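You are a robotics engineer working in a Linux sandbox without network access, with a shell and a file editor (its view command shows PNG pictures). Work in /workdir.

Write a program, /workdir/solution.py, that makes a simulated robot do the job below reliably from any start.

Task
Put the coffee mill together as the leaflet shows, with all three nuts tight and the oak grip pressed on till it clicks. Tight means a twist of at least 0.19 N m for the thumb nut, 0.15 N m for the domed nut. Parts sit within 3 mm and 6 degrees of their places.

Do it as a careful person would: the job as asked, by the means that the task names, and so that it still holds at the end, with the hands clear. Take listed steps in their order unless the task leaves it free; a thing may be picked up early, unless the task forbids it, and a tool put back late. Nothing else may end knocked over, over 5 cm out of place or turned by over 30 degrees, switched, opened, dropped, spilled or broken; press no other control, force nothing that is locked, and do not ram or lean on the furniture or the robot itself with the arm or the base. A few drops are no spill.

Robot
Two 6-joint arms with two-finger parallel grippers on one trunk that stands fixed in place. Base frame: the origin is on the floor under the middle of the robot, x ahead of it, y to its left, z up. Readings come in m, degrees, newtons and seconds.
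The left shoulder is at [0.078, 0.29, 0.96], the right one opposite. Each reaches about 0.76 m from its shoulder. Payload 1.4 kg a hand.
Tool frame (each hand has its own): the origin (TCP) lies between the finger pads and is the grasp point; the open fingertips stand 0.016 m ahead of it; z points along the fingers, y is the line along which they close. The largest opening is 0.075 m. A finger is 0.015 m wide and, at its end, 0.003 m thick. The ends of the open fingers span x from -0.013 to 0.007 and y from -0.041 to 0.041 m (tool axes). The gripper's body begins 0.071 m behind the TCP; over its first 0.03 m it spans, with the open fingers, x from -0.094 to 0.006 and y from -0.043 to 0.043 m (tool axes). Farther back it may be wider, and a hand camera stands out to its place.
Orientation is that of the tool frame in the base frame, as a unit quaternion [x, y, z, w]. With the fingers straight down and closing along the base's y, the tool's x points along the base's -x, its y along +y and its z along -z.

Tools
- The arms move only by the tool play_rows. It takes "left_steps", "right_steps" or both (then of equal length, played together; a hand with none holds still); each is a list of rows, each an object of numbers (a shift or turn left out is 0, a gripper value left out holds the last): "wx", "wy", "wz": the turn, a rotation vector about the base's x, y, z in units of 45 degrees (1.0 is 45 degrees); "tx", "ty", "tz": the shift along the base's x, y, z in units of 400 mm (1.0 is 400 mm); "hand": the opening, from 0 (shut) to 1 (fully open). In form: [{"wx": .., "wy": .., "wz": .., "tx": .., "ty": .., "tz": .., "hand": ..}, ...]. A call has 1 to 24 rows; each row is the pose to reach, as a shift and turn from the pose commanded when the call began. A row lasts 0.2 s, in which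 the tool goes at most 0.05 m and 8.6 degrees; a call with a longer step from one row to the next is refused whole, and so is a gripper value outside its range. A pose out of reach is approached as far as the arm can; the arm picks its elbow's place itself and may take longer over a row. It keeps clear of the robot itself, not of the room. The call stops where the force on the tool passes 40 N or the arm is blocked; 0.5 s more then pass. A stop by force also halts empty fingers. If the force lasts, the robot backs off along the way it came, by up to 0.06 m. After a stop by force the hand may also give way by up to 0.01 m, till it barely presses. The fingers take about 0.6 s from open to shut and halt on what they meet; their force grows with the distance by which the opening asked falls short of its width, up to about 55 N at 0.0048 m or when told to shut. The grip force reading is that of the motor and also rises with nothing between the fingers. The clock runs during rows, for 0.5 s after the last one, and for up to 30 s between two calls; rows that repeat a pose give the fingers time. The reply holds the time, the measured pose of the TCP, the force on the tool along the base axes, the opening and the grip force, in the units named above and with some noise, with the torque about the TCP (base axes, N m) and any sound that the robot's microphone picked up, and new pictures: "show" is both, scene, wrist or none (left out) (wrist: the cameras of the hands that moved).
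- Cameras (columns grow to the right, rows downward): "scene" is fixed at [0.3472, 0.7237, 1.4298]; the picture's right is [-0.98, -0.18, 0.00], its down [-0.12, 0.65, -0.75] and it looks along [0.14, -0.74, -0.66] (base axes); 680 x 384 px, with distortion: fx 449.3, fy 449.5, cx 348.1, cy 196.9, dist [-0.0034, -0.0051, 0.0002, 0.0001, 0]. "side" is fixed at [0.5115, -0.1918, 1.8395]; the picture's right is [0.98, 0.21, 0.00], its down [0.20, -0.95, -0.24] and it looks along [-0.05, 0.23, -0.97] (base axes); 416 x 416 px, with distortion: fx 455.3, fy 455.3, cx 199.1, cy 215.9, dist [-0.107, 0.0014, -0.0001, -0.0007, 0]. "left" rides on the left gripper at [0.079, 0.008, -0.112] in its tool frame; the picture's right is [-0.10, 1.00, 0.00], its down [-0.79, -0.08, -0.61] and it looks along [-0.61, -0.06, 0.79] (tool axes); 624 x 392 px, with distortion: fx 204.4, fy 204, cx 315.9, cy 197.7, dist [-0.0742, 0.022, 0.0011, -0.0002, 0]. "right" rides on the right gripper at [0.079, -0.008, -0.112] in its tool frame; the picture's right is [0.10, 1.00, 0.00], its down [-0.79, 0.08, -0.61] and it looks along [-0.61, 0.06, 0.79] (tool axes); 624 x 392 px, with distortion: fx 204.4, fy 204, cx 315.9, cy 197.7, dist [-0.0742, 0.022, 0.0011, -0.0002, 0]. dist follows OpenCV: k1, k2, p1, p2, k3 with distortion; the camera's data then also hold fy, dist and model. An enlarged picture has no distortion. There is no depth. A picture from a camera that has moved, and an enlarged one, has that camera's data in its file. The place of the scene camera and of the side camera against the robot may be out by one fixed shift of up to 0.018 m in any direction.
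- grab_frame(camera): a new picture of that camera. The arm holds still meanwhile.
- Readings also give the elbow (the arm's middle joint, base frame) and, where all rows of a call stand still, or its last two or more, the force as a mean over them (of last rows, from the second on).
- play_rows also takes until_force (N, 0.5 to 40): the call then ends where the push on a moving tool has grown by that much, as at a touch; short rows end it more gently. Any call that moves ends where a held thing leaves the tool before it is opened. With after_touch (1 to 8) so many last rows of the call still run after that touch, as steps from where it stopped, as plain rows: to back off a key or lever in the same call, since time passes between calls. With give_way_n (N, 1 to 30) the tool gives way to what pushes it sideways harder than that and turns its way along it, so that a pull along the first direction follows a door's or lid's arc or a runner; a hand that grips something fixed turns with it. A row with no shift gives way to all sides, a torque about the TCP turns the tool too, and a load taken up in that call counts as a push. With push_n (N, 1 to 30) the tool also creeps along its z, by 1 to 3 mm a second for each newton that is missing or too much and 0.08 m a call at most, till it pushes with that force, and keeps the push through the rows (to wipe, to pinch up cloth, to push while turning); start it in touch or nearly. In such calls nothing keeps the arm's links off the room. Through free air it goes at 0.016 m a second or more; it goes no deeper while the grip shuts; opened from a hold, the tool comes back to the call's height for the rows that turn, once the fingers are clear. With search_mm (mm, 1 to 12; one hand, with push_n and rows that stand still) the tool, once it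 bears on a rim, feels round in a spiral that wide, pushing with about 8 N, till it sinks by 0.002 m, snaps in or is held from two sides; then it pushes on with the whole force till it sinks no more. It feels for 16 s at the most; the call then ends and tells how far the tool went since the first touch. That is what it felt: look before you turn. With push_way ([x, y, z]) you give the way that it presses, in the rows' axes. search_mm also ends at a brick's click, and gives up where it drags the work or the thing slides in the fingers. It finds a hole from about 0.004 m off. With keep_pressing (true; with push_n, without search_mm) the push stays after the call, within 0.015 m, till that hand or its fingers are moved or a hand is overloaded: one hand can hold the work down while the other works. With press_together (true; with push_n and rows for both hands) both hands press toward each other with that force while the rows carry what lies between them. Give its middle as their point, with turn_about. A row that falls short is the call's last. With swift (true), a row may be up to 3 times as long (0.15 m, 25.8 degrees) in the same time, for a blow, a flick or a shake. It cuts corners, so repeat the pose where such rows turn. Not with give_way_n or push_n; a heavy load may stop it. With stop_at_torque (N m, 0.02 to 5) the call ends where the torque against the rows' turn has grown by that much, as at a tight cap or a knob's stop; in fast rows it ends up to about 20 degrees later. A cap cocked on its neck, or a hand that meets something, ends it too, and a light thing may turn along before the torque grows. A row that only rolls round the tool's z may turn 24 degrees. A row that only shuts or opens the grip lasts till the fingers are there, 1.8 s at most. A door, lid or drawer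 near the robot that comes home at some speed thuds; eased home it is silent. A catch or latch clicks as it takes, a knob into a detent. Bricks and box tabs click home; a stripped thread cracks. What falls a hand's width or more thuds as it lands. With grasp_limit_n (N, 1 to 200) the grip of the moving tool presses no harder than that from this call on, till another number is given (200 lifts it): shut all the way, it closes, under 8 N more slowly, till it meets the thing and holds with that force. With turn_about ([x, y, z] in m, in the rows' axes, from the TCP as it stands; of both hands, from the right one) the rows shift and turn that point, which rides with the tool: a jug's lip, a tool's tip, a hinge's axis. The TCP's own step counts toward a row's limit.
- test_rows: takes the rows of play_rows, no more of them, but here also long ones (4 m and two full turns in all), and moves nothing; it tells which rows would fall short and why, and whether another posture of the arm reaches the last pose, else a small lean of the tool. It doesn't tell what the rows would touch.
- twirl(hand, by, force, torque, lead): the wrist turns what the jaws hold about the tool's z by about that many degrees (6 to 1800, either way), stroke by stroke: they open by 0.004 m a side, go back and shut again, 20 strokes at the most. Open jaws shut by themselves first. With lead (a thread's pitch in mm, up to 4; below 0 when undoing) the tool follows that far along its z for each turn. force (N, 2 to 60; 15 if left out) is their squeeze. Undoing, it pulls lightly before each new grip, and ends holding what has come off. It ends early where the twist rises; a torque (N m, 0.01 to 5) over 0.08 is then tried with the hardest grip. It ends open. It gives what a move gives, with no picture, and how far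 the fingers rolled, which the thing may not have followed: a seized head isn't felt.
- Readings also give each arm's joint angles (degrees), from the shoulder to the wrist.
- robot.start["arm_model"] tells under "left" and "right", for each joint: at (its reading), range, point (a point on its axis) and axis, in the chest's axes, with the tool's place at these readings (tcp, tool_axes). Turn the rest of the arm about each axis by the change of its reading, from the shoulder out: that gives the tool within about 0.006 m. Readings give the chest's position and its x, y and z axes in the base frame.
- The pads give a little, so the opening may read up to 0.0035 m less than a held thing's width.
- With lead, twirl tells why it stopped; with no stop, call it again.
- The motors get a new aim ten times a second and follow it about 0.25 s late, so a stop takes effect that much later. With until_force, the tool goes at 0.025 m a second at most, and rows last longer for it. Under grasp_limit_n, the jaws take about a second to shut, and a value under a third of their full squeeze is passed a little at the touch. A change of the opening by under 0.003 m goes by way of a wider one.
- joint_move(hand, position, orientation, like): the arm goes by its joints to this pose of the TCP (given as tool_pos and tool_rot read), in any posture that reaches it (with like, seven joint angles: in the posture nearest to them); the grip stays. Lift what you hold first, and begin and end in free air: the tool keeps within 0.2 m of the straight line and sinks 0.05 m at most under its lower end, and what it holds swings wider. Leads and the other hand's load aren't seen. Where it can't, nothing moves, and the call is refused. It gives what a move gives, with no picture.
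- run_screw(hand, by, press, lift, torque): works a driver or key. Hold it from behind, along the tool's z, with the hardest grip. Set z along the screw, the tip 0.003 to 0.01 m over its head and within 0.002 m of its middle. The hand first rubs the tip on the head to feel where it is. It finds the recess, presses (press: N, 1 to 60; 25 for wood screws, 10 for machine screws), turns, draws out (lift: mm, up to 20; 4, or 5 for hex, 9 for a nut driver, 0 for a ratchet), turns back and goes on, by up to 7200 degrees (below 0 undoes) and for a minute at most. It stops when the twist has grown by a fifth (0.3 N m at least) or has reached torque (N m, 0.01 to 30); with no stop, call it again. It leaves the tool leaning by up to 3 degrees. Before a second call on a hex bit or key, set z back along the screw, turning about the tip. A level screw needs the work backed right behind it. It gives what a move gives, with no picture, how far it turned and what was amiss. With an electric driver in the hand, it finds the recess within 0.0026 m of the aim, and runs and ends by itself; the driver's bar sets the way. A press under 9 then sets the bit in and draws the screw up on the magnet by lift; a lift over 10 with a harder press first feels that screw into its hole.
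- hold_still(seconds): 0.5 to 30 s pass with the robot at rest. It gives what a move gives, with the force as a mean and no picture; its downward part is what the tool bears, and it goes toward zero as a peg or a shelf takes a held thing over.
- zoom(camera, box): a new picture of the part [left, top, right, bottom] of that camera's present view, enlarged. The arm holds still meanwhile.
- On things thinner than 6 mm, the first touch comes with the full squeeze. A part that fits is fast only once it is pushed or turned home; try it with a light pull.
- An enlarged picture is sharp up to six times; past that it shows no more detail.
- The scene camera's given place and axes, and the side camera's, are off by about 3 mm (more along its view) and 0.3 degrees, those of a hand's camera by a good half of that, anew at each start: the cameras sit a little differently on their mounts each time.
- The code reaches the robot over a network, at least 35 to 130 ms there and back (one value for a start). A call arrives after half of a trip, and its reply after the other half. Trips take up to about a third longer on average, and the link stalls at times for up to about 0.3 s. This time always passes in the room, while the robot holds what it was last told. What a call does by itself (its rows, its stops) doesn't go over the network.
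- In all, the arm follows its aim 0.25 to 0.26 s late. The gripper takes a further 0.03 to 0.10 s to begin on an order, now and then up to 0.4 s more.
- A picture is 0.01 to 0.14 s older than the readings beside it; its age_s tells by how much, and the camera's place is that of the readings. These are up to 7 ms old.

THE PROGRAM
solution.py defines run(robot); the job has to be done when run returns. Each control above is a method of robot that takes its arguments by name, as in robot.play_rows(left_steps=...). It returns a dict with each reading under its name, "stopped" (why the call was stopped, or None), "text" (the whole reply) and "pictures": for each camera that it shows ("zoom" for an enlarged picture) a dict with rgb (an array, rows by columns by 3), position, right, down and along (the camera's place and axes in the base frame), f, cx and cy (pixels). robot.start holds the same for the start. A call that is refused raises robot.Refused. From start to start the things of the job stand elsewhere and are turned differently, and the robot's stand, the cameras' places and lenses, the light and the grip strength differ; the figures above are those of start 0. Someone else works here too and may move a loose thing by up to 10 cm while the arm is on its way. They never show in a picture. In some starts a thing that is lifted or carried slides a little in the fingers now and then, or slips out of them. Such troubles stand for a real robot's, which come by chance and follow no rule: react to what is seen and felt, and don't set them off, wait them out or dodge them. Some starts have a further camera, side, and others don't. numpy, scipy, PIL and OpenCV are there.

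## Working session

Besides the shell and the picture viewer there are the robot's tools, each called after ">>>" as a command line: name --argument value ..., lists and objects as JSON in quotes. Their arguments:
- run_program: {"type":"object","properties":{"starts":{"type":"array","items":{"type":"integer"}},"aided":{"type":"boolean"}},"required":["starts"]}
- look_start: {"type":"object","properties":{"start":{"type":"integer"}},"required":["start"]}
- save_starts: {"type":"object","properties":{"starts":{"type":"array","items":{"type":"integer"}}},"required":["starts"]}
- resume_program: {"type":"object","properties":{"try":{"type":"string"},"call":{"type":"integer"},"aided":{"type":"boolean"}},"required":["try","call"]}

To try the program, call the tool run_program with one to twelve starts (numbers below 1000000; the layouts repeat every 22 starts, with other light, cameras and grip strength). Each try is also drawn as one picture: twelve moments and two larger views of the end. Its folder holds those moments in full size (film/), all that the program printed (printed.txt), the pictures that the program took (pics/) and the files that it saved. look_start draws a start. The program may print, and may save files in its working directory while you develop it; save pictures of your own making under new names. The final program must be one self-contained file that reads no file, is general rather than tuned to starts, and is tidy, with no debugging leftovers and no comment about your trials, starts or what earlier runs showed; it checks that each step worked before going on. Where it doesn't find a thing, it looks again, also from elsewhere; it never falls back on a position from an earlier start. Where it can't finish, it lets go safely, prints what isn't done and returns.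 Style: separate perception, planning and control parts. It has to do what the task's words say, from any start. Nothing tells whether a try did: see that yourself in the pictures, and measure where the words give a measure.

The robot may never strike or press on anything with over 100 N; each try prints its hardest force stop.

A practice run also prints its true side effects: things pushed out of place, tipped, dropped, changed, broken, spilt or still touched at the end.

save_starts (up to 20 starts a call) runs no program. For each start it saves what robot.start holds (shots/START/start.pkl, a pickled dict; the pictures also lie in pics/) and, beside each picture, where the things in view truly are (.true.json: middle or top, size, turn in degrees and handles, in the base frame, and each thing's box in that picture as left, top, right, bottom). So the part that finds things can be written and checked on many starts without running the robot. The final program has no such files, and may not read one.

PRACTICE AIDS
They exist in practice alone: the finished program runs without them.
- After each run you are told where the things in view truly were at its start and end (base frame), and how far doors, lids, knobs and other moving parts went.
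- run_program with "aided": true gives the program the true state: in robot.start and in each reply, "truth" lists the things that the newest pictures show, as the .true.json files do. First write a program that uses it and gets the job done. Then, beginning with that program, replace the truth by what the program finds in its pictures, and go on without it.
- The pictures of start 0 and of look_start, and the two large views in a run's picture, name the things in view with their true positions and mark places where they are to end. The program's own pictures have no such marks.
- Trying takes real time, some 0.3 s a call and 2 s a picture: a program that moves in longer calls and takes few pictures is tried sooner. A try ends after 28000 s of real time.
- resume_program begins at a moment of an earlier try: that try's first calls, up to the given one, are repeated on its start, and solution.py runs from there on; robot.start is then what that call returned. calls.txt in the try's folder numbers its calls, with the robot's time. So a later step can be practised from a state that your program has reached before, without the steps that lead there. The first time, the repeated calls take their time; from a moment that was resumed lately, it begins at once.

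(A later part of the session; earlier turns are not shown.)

```bash
cd /workdir; wc -l src/*.py dev/*.py | tail -60; cat solution.py
```

```text
   212 src/e_calib.py
   108 src/f_detect.py
   367 src/g_plan.py
   139 src/h_arm.py
   371 src/i_skills.py
    71 src/j_job.py
    17 dev/abs.py
    19 dev/c1.py
     8 dev/cal1.py
    21 dev/cal2.py
    22 dev/cal3.py
    14 dev/cal4.py
    25 dev/dbg.py
    97 dev/dims.py
    19 dev/draw.py
    39 dev/dry.py
     4 dev/ed.py
    45 dev/ex.py
    22 dev/exb.py
    22 dev/fing.py
    18 dev/fr.py
    15 dev/fr2.py
    22 dev/k0.py
   122 dev/lab.py
    18 dev/lay.py
    26 dev/leaf.py
    32 dev/load.py
    14 dev/m1.py
    20 dev/m10.py
    18 dev/m11.py
    28 dev/m12.py
    38 dev/m13.py
    16 dev/m14.py
     6 dev/m15.py
    20 dev/m16.py
    13 dev/m17.py
    30 dev/m18.py
    38 dev/m19.py
    15 dev/m2.py
    20 dev/m20.py
    10 dev/m21.py
    25 dev/m3.py
    18 dev/m4.py
    11 dev/m5.py
     4 dev/m6.py
    11 dev/m7.py
     3 dev/m8.py
     8 dev/m9.py
    22 dev/p1.py
    11 dev/p2.py
    30 dev/pfit.py
     7 dev/plot.py
     5 dev/r1.py
    59 dev/rig.py
    73 dev/sfm.py
    15 dev/sheet.py
    23 dev/survey.py
     8 dev/truth.py
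     8 dev/ts.py
  3300 total
def run(robot):
    print(robot.start['text'][:900]); print(robot.start['stopped'])
```

```bash
cd /workdir; cat src/a_base.py src/b_shapes.py src/c_parts.py
```

```text
from copy import copy
from functools import cache, cached_property
from itertools import combinations, islice, product

import cv2
import numpy as np
from scipy import ndimage, sparse
from scipy.linalg import block_diag
from scipy.spatial import ConvexHull, KDTree
from scipy.spatial.transform import Rotation

cv2.setNumThreads(1)

MM = 0.001
DEG = np.pi / 180
UP = np.array([0.0, 0.0, 1.0])
SIDES = ("left", "right")


class Trouble(Exception):
    """A step did not work out."""


# ======================================================================================
# Geometry
# ======================================================================================

def rot_x(a):
    c, s = np.cos(a), np.sin(a)
    return np.array([[1, 0, 0], [0, c, -s], [0, s, c]])


def rot_y(a):
    c, s = np.cos(a), np.sin(a)
    return np.array([[c, 0, s], [0, 1, 0], [-s, 0, c]])


def rot_z(a):
    c, s = np.cos(a), np.sin(a)
    return np.array([[c, -s, 0], [s, c, 0], [0, 0, 1]])


def rot_exp(w):
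    return cv2.Rodrigues(np.asarray(w, float))[0]


def rot_log(R):
    return Rotation.from_matrix(R).as_rotvec()


def wrap(a, period=2 * np.pi):
    return (a + period / 2) % period - period / 2


def unit(v):
    return v / np.maximum(np.linalg.norm(v, axis=-1, keepdims=True), 1e-12)


def norm(v):
    return float(np.linalg.norm(v))


def heading(a):
    return np.array([np.cos(a), np.sin(a), 0.0])


def carry(lever):
    """How a shift and turn about one point read about another, which lies at the lever from it."""
    return np.block([[np.eye(3), np.cross(np.eye(3), lever).T], [np.zeros((3, 3)), np.eye(3)]])


class Pose:
    """A rigid placement: rotation R and position p."""

    __slots__ = ("R", "p")

    def __init__(self, p=(0, 0, 0), R=None):
        self.p = np.array(p, float)
        self.R = np.eye(3) if R is None else R

    def __matmul__(self, other):
        return Pose(self.R @ other.p + self.p, self.R @ other.R)

    def __call__(self, points):
        return np.asarray(points, float) @ self.R.T + self.p

    def inv(self):
        return Pose(-self.R.T @ self.p, self.R.T)

    def local(self, points):
        return (np.asarray(points, float) - self.p) @ self.R

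    def moved(self, shift):
        return Pose(self.p + shift, self.R)

    def nudged(self, step):
        """Shifted by step[:3] and turned about its own origin by step[3:]."""
        return Pose(self.p + step[:3], rot_exp(step[3:]) @ self.R)

    def step_to(self, other):
        return np.r_[other.p - self.p, rot_log(other.R @ self.R.T)]

    @property
    def yaw(self):
        return float(np.arctan2(self.R[1, 0] - self.R[0, 1], self.R[0, 0] + self.R[1, 1]))

    @property
    def tilt(self):
        return float(np.arccos(np.clip(self.R[2, 2], -1, 1)))


def upright(p, yaw=0.0):
    return Pose(p, rot_z(yaw))


def tool_turn(azimuth, lean=0.0):
    """Fingers down, their tips leaning towards the azimuth, closing level and across it."""
    return rot_z(azimuth) @ rot_y(np.pi - lean)


class Kinematics:
    """One arm. Joints: azimuth, shoulder, elbow, wrist pitch, wrist swing, roll (radians)."""

    SHOULDER, UPPER, WRIST = 0.02, 0.264, 0.074
    FORE = np.array([-0.06, 0.0, 0.245])
    TOOL = np.array([0.044, 0.0, 0.1662])

    def __init__(self, side, start):
        model = start["arm_model"][side]
        self.side = side
        self.sign = -1.0 if side == "left" else 1.0
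        self.base = np.array([*model["point"][0][:2], round(start["chest position"][2], 3)])
        ends = np.array([self.from_reading(q) for q in np.array(model["range"]).T])
        self.low, self.high = ends.min(0), ends.max(0)

    def from_reading(self, q):
        s = self.sign
        return np.array([s * q[0], q[1], q[3], q[4], s * (q[5] - 90), s * q[6]]) * DEG

    def chain(self, q):
        """The tool's pose, and a point on each joint's axis with its direction."""
        turn = rot_z(q[0])
        shoulder = self.base + turn[:, 0] * self.SHOULDER
        elbow = shoulder + turn @ rot_y(q[1])[:, 2] * self.UPPER
        pitch = elbow + turn @ rot_y(q[1] + q[2]) @ self.FORE
        link = turn @ rot_y(q[1] + q[2] + q[3])
        wrist = pitch + link[:, 2] * self.WRIST
        R = link @ rot_x(q[4]) @ rot_z(q[5])
        points = np.array([self.base, shoulder, elbow, pitch, wrist, wrist])
        axes = np.array([UP, turn[:, 1], turn[:, 1], turn[:, 1], link[:, 0], R[:, 2]])
        return Pose(wrist + R @ self.TOOL, R), points, axes

    def forward(self, q):
        return self.chain(q)[0]

    def jacobian(self, q):
        pose, points, axes = self.chain(q)
        return np.hstack([np.cross(axes, pose.p - points), axes]).T

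    def inverse(self, pose):
        """Joint angles with the elbow up, or None where the arm is too short."""
        wrist = pose.p - pose.R @ self.TOOL - self.base
        azimuth = np.arctan2(wrist[1], wrist[0])
        M = rot_z(-azimuth) @ pose.R
        swing = -np.arcsin(np.clip(M[1, 2], -1, 1))
        pitch = np.arctan2(M[0, 2], M[2, 2]) % (2 * np.pi)
        roll = np.arctan2(M[1, 0], M[1, 1])
        out = np.hypot(wrist[0], wrist[1]) - self.SHOULDER - self.WRIST * np.sin(pitch)
        up = wrist[2] - self.WRIST * np.cos(pitch)
        fore = np.hypot(self.FORE[0], self.FORE[2])
        cos = (out ** 2 + up ** 2 - self.UPPER ** 2 - fore ** 2) / (2 * self.UPPER * fore)
        if abs(cos) > 1:
            return None
        bend = np.arccos(cos)
        shoulder = np.arctan2(out, up) - np.arctan2(fore * np.sin(bend), self.UPPER + fore * cos)
        elbow = bend - np.arctan2(self.FORE[0], self.FORE[2])
        return np.array([azimuth, shoulder, elbow, pitch - shoulder - elbow, swing, roll])

    def joints(self, reply):
        """Joint angles, refined by the finer readings of the tool and the elbow."""
        q = self.from_reading(reply[self.side + "_joint angles"])
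        tool = Pose(reply[self.side + "_tool_pos"], Rotation.from_quat(reply[self.side + "_tool_rot"]).as_matrix())
        pose, points, axes = self.chain(q)
        J = self.jacobian(q)
        elbow = np.cross(axes, points[2] - points).T * [1, 1, 0, 0, 0, 0]
        A = np.vstack([J[:3] / 1e-4, J[3:] / 1e-3, elbow / 1.5e-4, np.eye(6) / 6e-4])
        gap = pose.step_to(tool)
        b = np.r_[gap[:3] / 1e-4, gap[3:] / 1e-3, (reply[self.side + "_elbow"] - points[2]) / 1.5e-4, np.zeros(6)]
        return q + np.linalg.lstsq(A, b, rcond=None)[0]
from a_base import *


# ======================================================================================
# Shapes
# ======================================================================================

class Shape:
    """A rigid thing in its own frame, built in mm from turned and flat-sided solids.

    Its edges carry a weight that tells how surely they show in a picture."""

    def __init__(self):
        self.bands = np.zeros((0, 7))
        self.edges = np.zeros((0, 7))
        self.brows = np.zeros((0, 14))
        self.hulls = []
        self.solids = []
        self.limbs = []

    def circle(self, r, z, weight=1.0, at=(0, 0), slopes=(), outline=0.0):
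        """An edge; with the slopes (dr, dz) on both its sides, it has another weight where it is an outline."""
        a = np.linspace(0, 2 * np.pi, int(max(16, 3 * r)), endpoint=False)
        points = np.c_[at[0] + r * np.cos(a), at[1] + r * np.sin(a), np.full(len(a), z)] * MM
        edge = np.c_[points, -np.sin(a), np.cos(a), 0 * a, np.full(len(a), weight)]
        if outline > weight:
            normals = [np.c_[dz * np.cos(a), dz * np.sin(a), 0 * a - dr] for dr, dz in slopes]
            self.brows = np.r_[self.brows, np.c_[edge, np.hstack(normals), 0 * a + outline]]
        else:
            self.edges = np.r_[self.edges, edge]
        return self

    def line(self, corners, weight=1.0, step=3.0):
        corners = np.array(corners, float)
        for a, b in zip(corners, corners[1:]):
            n = int(max(3, norm(b - a) / step))
            points = (a + np.outer((np.arange(n) + 0.5) / n, b - a)) * MM
            self.edges = np.r_[self.edges, np.c_[points, np.tile([*unit(b - a), weight], (n, 1))]]
        return self

    def frame(self, x, y, z, weight=1.0, step=3.0):
        return self.line([(x[i], y[j], z) for i, j in ((0, 0), (1, 0), (1, 1), (0, 1), (0, 0))], weight, step)

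    def turned(self, profile, at=(0, 0), outline=0.5):
        """A solid of revolution: (r, z, edge weight) from the bottom, up the outside and back in."""
        for (r0, z0, _), (r1, z1, _) in zip(profile, profile[1:]):
            band = np.array([*at, r0, z0, r1, z1 + 0.01 * (z1 == z0)]) * MM
            self.bands = np.r_[self.bands, [[*band, outline * (z1 - z0 > 1.5)]]]
        for i, (r, z, weight) in enumerate(profile):
            if 0 < i < len(profile) - 1 and profile[i - 1][1] < z <= profile[i + 1][1] and r > 4:
                self.circle(r, z, weight, at, np.diff(np.array(profile[i - 1:i + 2])[:, :2], axis=0), outline)
            elif weight:
                self.circle(r, z, weight, at)
        a = np.linspace(0, 2 * np.pi, 24, endpoint=False)
        self.solids.append(MM * np.concatenate(
            [np.c_[at[0] + r * np.cos(a), at[1] + r * np.sin(a), 0 * a + z] for r, z, _ in profile]))
        return self

    def hull(self, corners):
        corners = np.array(corners, float) * MM
        self.hulls.append(np.unique(np.round(ConvexHull(corners).equations, 7), axis=0))
        self.solids.append(corners)
        return self

    def block(self, x, y, z, top=0.0, sides=0.0, bottom=0.0):
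        self.hull([(a, b, c) for a in x for b in y for c in z])
        for height, weight in ((z[1], top), (z[0], bottom)):
            if weight:
                self.frame(x, y, height, weight)
        if sides:
            for a in x:
                for b in y:
                    self.line([(a, b, z[0]), (a, b, z[1])], sides)
        return self

    def attach(self, shape, pose):
        self.limbs.append((shape, pose))
        self.solids += [pose(solid) for solid in shape.solids]
        return self

    @cached_property
    def corners(self):
        return np.concatenate(self.solids)

    @cached_property
    def centre(self):
        return (self.corners.min(0) + self.corners.max(0)) / 2

    @cached_property
    def radius(self):
        return float(np.linalg.norm(self.corners - self.centre, axis=1).max())

    @cached_property
    def skin(self):
        """Points over the surface of the solids, a few millimetres apart."""
        points = []
        for solid in self.solids:
            for a, b, c in solid[ConvexHull(solid).simplices]:
                n = int(max(norm(b - a), norm(c - a), norm(c - b)) / (3 * MM)) + 1
                i, j = np.triu_indices(n + 1)
                points.append(a + np.outer(i / n, b - a) + np.outer((n - j) / n, c - a))
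        points = np.concatenate(points)
        kept = np.unique(np.floor(points / (5 * MM)).astype(int), axis=0, return_index=True)[1]
        return np.concatenate([points[kept]] + [s[ConvexHull(s).vertices] for s in self.solids if len(s) < 20])

    def contour(self, eye):
        """The edges, with the outlines that the turned solids show to an eye."""
        sight = eye - self.brows[:, :3]
        grazed = (sight * self.brows[:, 7:10]).sum(1) * (sight * self.brows[:, 10:13]).sum(1) < 0
        brows = np.c_[self.brows[:, :6], np.where(grazed, self.brows[:, 13], self.brows[:, 6])]
        found = [self.edges, brows[brows[:, 6] > 0]]
        found += [Body(shape, pose).contour(eye) for shape, pose in self.limbs]
        for x, y, r0, z0, r1, z1, weight in self.bands[self.bands[:, 6] > 0]:
            away = np.hypot(eye[0] - x, eye[1] - y)
            cos = (r0 + (r1 - r0) / (z1 - z0) * (eye[2] - z0)) / max(away, 1e-6)
            if abs(cos) > 0.95:
                continue
            n = int(max(2, (z1 - z0) / (2.5 * MM)))
            for side in (-1, 1):
                out = heading(np.arctan2(eye[1] - y, eye[0] - x) + side * np.arccos(cos))
                a, b = [x, y, z0] + r0 * out, [x, y, z1] + r1 * out
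                points = a + np.outer((np.arange(n) + 0.5) / n, b - a)
                found.append(np.c_[points, np.tile([*unit(b - a), weight], (n, 1))])
        return np.concatenate(found)

    def hides(self, points, eye):
        """Which of the points lie behind this shape, seen from the eye."""
        rays = unit(eye - points)
        gap = self.centre - points
        along = np.maximum((gap * rays).sum(1), 0)
        near = np.flatnonzero(np.linalg.norm(gap - along[:, None] * rays, axis=1) < self.radius)
        hidden = np.zeros(len(points), bool)
        if not len(near):
            return hidden
        o, d = points[near], rays[near]
        for shape, pose in self.limbs:
            hidden[near] |= shape.hides(pose.local(o), pose.local(eye))
        far = np.linalg.norm(eye - o, axis=1)
        for planes in self.hulls:
            rate = d @ planes[:, :3].T
            t = -(o @ planes[:, :3].T + planes[:, 3] + 0.1 * MM) / np.where(np.abs(rate) < 1e-9, 1e-9, rate)
            enter = np.where(rate < 0, t, 0).max(1)
            leave = np.where(rate >= 0, t, far[:, None]).min(1)
            hidden[near] |= (enter < leave) & (leave > 0.5 * MM)
        if len(self.bands):
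            x, y, r0, z0, r1, z1, _ = self.bands.T
            slope = (r1 - r0) / (z1 - z0)
            ox, oy, r = o[:, :1] - x, o[:, 1:2] - y, r0 + slope * (o[:, 2:] - z0)
            rise = slope * d[:, 2:]
            A = (d[:, :2] ** 2).sum(1)[:, None] - rise ** 2 + 1e-12
            B = ox * d[:, :1] + oy * d[:, 1:2] - r * rise
            square = B ** 2 - A * (ox ** 2 + oy ** 2 - r ** 2)
            for sign in (-1, 1):
                t = (-B + sign * np.sqrt(np.maximum(square, 0))) / A
                s = (o[:, 2:] + t * d[:, 2:] - z0) / (z1 - z0)
                hidden[near] |= ((square > 0) & (s >= 0) & (s <= 1) & (t > 0.7 * MM) & (t < far[:, None])).any(1)
        return hidden


class Body:
    """A shape at a pose."""

    def __init__(self, shape, pose):
        self.shape, self.pose = shape, pose

    @property
    def centre(self):
        return self.pose(self.shape.centre)

    def contour(self, eye):
        edges = self.shape.contour(self.pose.local(eye))
        return np.c_[self.pose(edges[:, :3]), edges[:, 3:6] @ self.pose.R.T, edges[:, 6]]


def finger(sign):
    corners = [(-7, 0, 17), (5.5, 0, 17), (-7, 3, 17), (5.5, 3, 17), (7.5, 0, 0), (7.5, 0, -70), (7.5, 25, -70),
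               (7.5, 25, -45), (-94, 0, -62), (-94, 0, -70), (-94, 20, -70)]
    return Shape().hull(np.array(corners) * [1, sign, 1])


FINGERS = {sign: finger(sign) for sign in (-1, 1)}
PALM = (Shape().block((-95, 8), (-46, 46), (-90, -66)).block((-95, -70), (-20, 20), (-120, -90))
        .turned([(0, -200, 0), (30, -200, 0), (30, -90, 0), (0, -90, 0)], at=(-44, 0)))
CAMERA = Shape().block((68, 104), (-22, 22), (-140, -104)).block((-16, 68), (-12, 12), (-140, -118))
CHEST = Body(Shape().block((0, 166), (-430, 430), (793, 862)), Pose())


def gripper(tool, opening):
    return [Body(PALM, tool)] + [Body(shape, tool @ Pose([0, sign * opening / 2, 0])) for sign, shape in FINGERS.items()]
from b_shapes import *


# ======================================================================================
# The parts of the mill (mm; each origin lies at the middle of the foot)
# ======================================================================================

TABLE = 0.74
LEDGE, LINTEL, POCKET, LID, STUD_TIP = 13.4, 55.3, 78.2, 87.5, 152.8
STUDS = (-54, 54)
PIN = 86


def box_shape():
    shape = Shape().block((-73.8, 73.8), (-77, 73.8), (0, LEDGE), 0.7, 0.5, 0.4).block((-45, 45), (55, 65), (LEDGE, LINTEL))
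    shape.frame((-65, 65), (-65, 65), LID).circle(24.35, LID).circle(4.15, POCKET + 0.7)
    shape.turned([(34.5, LID, 0), (24.35, LID, 0), (24.35, POCKET, 0), (0, POCKET, 0)])
    shape.line([(-45, -65, LEDGE), (-45, -65, LINTEL), (45, -65, LINTEL), (45, -65, LEDGE)], 0.7)
    shape.line([(x, y, LEDGE) for x, y in ((-45, -65), (-65, -65), (-65, 65), (65, 65), (65, -65), (45, -65))], 0.3)
    shape.line([(x, -65.4, z) for x, z in ((-28, 67), (28, 67), (28, 82.1), (-28, 82.1), (-28, 67))])
    for k in (-1, 1):
        shape.block((45 * k, 65 * k), (-65, 65), (LEDGE, LINTEL))
        shape.block((25.3 * k, 65 * k), (-65, 65), (LINTEL, LID)).block((-65, 65), (25.3 * k, 65 * k), (LINTEL, LID))
        for y in (-65, 65):
            shape.line([(65 * k, y, LEDGE), (65 * k, y, LID)], 0.7)
        shape.line([(x, y * k, LID) for x, y in ((-4.5, 24.3), (-4.5, 29.4), (4.5, 29.4), (4.5, 24.3))], 1, 1)
        shape.frame((-10.7, 10.7), (11.6 * k, 17.2 * k), POCKET + 0.7, 1, 2)
    for x in STUDS:
        shape.turned([(2.8, LID, 0), (2.8, 138, 1), (3, 138.1, 0), (3, 151.1, 0), (2, STUD_TIP, 1), (0, STUD_TIP, 0)], (x, 0), 1)
    return shape


def drawer_shape():
    shape = Shape().block((-50, 50), (-7.5, 0), (0, 46), 1, 0.5, 0.5).block((-37.7, 37.7), (0, 115.6), (0, 4.5))
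    shape.block((-37.7, 37.7), (0, 7.1), (0, 40.1)).block((-37.7, 37.7), (109.7, 116.1), (0, 40.1))
    shape.frame((-37.7, 37.7), (7.1, 109.7), 40.1, 0.8).frame((-37.7, 37.7), (7.1, 109.7), 4.5, 0.2)
    shape.line([(-40, 116.2, 40.1), (40, 116.2, 40.1)], 0.7).line([(-40, 117.1, 0), (40, 117.1, 0)], 0.3)
    for k in (-1, 1):
        shape.block((37.7 * k, 44.7 * k), (0, 115.6), (0, 40.1))
        shape.line([(44.7 * k, 0, 40.1), (44.7 * k, 111, 40.1)]).line([(44.7 * k, 0, 0), (44.7 * k, 111, 0)], 0.5)
    knob = Shape().turned([(0, 0, 0), (3.75, 0, 0), (3.75, 7.6, 0)], outline=1)
    knob.turned([(0, 7.6, 0), (8.5, 7.6, 1), (8.5, 18.9, 0.7), (5, 21.8, 0.5), (0, 21.8, 0)], outline=1)
    return shape.attach(knob, Pose(np.array([0, -7.5, 22]) * MM, rot_x(np.pi / 2)))


def ring_shape():
    shape = Shape().turned([(15.95, 0, 0.7), (21.1, 0, 0.2), (24.03, 1.95, 0.3), (24.03, 19.1, 1), (23, 20.1, 0.4),
                            (20.42, 20.1, 1), (15.95, 0, 0)])
    for k in (-1, 1):
        shape.block((-3.95, 3.95), (23.6 * k, 28.7 * k), (2, 8.4))
        shape.line([(x, y * k, 8.4) for x, y in ((-3.95, 23.7), (-3.95, 28.7), (3.95, 28.7), (3.95, 23.7))], 1, 1)
        for x in (-3.95, 3.95):
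            shape.line([(x, 28.7 * k, 2), (x, 28.7 * k, 8.4)], 0.7, 1).line([(x, 23.7 * k, 2), (x, 23.7 * k, 8.4)], 0.5, 1)
    return shape


def tube(radius, bore, height, chamfer):
    return Shape().turned([(bore, 0, 0.3), (radius - 0.3, 0, 0.6), (radius, 0.4, 0), (radius, height - chamfer, 0.5),
                           (radius - 0.6, height, 1), (bore, height, 1), (bore, 0, 0)])


def spindle_shape():
    shape = Shape().turned([(0, 0, 0), (2.5, 0, 0), (4.05, 2, 0), (4.05, 15.8, 0), (14.35, 15.8, 0.7), (8.05, 35.6, 0.7), (0, 35.6, 0)], outline=1)
    shape.turned([(6, 35.6, 0.5), (6, 122.2, 0.5), (5.5, 122.7, 0.5), (0, 122.7, 0)], outline=1)
    shape.block((-3.4, 3.4), (-3.4, 3.4), (122.7, 132.2), 1, 1, 0.5)
    return shape.turned([(2.95, 132.2, 0), (2.95, 143.8, 0), (2, 145, 0.7), (0, 145, 0)], outline=1)


class Grasp:
    """The tool's pose in a part's frame, the width between the fingers, and how little it is liked."""

    def __init__(self, tool, width, cost):
        self.tool, self.width, self.cost = tool, width, cost


def pinches(tips, width, azimuths=(0,), leans=range(-30, 51, 10), slant=0, cost=0.0):
    """Grasps whose fingertips reach down to a point (mm, degrees)."""
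    grasps = []
    for azimuth in azimuths:
        R = rot_x(slant * DEG) @ tool_turn(azimuth * DEG)
        for lean in np.array(leans) * DEG:
            pad = np.array(tips) - R[:, 2] * (7 * np.cos(lean) + 6 * abs(np.sin(lean)))
            grasps.append(Grasp(Pose(pad * MM, R @ rot_y(-lean)) @ Pose([0, 0, -10 * MM]), width * MM, cost))
    return grasps


class Kind:
    """A sort of part. It looks the same in so many turns about its axis, and is held with a squeeze (N)."""

    ROUND = 24

    def __init__(self, name, shape, grasps=(), turns=ROUND, squeeze=20, count=1):
        self.name, self.shape, self.grasps = name, shape, grasps
        self.turns, self.squeeze, self.count = turns, squeeze, count

    def alike(self, pose):
        return [pose @ upright((0, 0, 0), 2 * np.pi * k / self.turns) for k in range(self.turns)]


class Thing(Body):
    def __init__(self, kind, pose):
        super().__init__(kind.shape, pose)
        self.kind = kind


ALONG, ACROSS = (0, 180), (90, 270)
MILD = range(-20, 31, 10)
BOX = Kind("box", box_shape(), [
    grasp for azimuth in range(0, 360, 90) for k in (-1, 1)
    for grasp in pinches(rot_z(azimuth * DEG) @ [-3, 43.5 * k, 77], 43, [azimuth], range(-10, 41, 10))], 1, 200)
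DRAWER = Kind("drawer", drawer_shape(), (
    pinches((0, -0.2, 27), 14.6, ALONG, MILD) + pinches((0, 113, 22), 7, ALONG, MILD, cost=0.5)
    + pinches((41.2, 45, 22), 7, ACROSS, MILD, cost=0.2) + pinches((-41.2, 45, 22), 7, ACROSS, MILD, cost=0.2)), 1, 200)
RACK = Kind("rack", Shape().block((-24, 124), (-26.5, 26.5), (0, 20), 1, 0.5, 0.7)
            .circle(8, 20, 0.7, (50, 0)).circle(8, 20, 0.7, (100, 0)), turns=1)
RING = Kind("ring burr", ring_shape(), [grasp for azimuth in range(0, 180, 15) for grasp in pinches(
    (0, 0, 12), 47, [azimuth], MILD, cost=0.5 * np.cos(azimuth * DEG) ** 8)], 2, 35)
SPINDLE = Kind("spindle", spindle_shape(), pinches((0, 0, 97), 12, range(0, 90, 15), range(-30, 61, 10)), 4, 200)
SPACER = Kind("spacer", tube(7.45, 3.3, 42.2, 0.5), pinches((0, 0, 20), 15), count=2)
HOPPER = Kind("hopper", Shape().turned([(25.8, 0, 0.5), (28.9, 0, 0.5), (28.9, 10.7, 0.5), (43.05, 41, 1), (39.72, 41, 1),
                                        (21.4, 10.6, 0.7), (25.8, 9, 0), (25.8, 0, 0)]),
              pinches((0, 34.8, 28.6), 4.5, ALONG, range(-30, 41, 10), slant=-28), squeeze=200)
BRIDGE = Kind("bridge", Shape().block((-66, 66), (-12, 12), (0, 11.9), 1, 0.3, 0.7)
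              .turned([(6.35, 11.9, 0), (10.55, 11.9, 0.7), (10.55, 16, 1), (6.35, 16, 1), (6.35, 11.9, 0)])
              .circle(3.6, 11.9, 1, (STUDS[0], 0)).circle(3.6, 11.9, 1, (STUDS[1], 0)),
              [grasp for x in (0, -18, 18, -40) for grasp in pinches((x, 0, 2.5), 24, cost=(x / 35) ** 2)], 2, 200)
NUT = Kind("thumb nut", tube(11.95, 3.35, 12.05, 1.15), pinches((0, 0, 3), 24.5), count=2)
SPRING = Kind("spring", Shape().turned([(6.6, 0, 0.3), (9, 0, 0.6), (9, 14.7, 0), (8.7, 15, 1), (6.6, 15, 1), (6.6, 0, 0)]),
              pinches((0, 0, 4), 18), squeeze=12)
WHEEL = Kind("grind wheel", tube(20, 6.3, 12, 0.8), pinches((0, 0, 3), 41))
COLLAR = Kind("collar", tube(12.8, 6.3, 10, 0.6), pinches((0, 0, 2.5), 25.5))
CRANK = Kind("crank", Shape().block((-11, 97), (-9.5, 9.5), (0, 11.7), 1, 0.3, 0.7).frame((-4.1, 4.1), (-4.1, 4.1), 11.7, 1, 1.5)
             .turned([(3.9, 11.7, 0.3), (3.9, 33, 0), (2.6, 34, 1), (0, 34, 0)], (PIN, 0)),
             [grasp for x in (10, 35, 60) for grasp in pinches((x, 0, 2.5), 19, ALONG, cost=((x - 30) / 35) ** 2)], 1, 200)
DOME = Kind("domed nut", Shape().turned([(0, 0, 0), (12, 0.3, 0.3), (12, 13, 0.5), (10.5, 14, 0.7), (10.1, 17, 0), (8.4, 19.5, 0),
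                                         (5.5, 21.5, 0), (3, 22.5, 0), (0, 22.9, 0)], outline=1), pinches((0, 0, 3), 24.5))
GRIP = Kind("oak grip", Shape().turned([(0, 0, 0), (10.4, 0, 0.7), (12, 8.3, 0), (13.5, 16.6, 0), (13.45, 24.2, 1), (13.5, 30.2, 0),
                                        (10.8, 35.7, 0), (0, 36.5, 0)], outline=1), pinches((0, 0, 14), 26.6), squeeze=200)
KINDS = (BOX, DRAWER, RACK, HOPPER, BRIDGE, CRANK, RING, WHEEL, SPINDLE, GRIP, NUT, COLLAR, DOME, SPRING, SPACER)

STUD_PAIR = Shape()
for stud in STUDS:
    STUD_PAIR.turned([(3, LID, 0), (3, STUD_TIP, 0), (0, STUD_TIP, 0)], (stud, 0))
DRAWER_PUSHES = pinches((0, -33, 14), 0, ALONG, range(-20, 41, 10))


class Seat:
    """Where a part belongs in the box's frame (mm).

    Its foot comes down from over everything, finds an opening at each gate, and is let go at rest."""

    def __init__(self, kind, place, gates=(), over=0, rest=None, play=0.6, twist=0.0):
        self.kind, self.pose = kind, Pose(np.array(place) * MM)
        self.gates, self.over = np.array(gates) * MM, max((over, *gates)) * MM
        self.rest, self.play, self.twist = (rest or place[2]) * MM, play * MM, twist


SHOULDER, SQUARE, SPINDLE_TIP = 184.9, 194.4, 207.2
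SEATS = (
    Seat(DRAWER, (0, -65, LEDGE)),
    Seat(RING, (0, 0, POCKET), [LID], play=0.7),
    Seat(SPINDLE, (0, 0, 62.2), [POCKET], over=98.3),
    *(Seat(SPACER, (x, 0, LID), [STUD_TIP]) for x in STUDS),
    Seat(HOPPER, (0, 0, LID), [98.3], over=SPINDLE_TIP, play=1.0),
    Seat(BRIDGE, (0, 0, 129.6), [SHOULDER, STUD_TIP], over=SPINDLE_TIP),
    *(Seat(NUT, (x, 0, 141.5), [STUD_TIP], rest=147, twist=0.29) for x in STUDS),
    Seat(SPRING, (0, 0, 145.5), [SHOULDER], over=SPINDLE_TIP),
    Seat(WHEEL, (0, 0, 161.5), [SHOULDER], over=SPINDLE_TIP),
    Seat(COLLAR, (0, 0, 173.5), [SHOULDER], over=SPINDLE_TIP),
    Seat(CRANK, (0, 0, SHOULDER), [SPINDLE_TIP, SQUARE]),
    Seat(DOME, (0, 0, 196.8), [SPINDLE_TIP], rest=202, twist=0.25),
    Seat(GRIP, (PIN, 0, 196.8), [219], rest=203),
)
```

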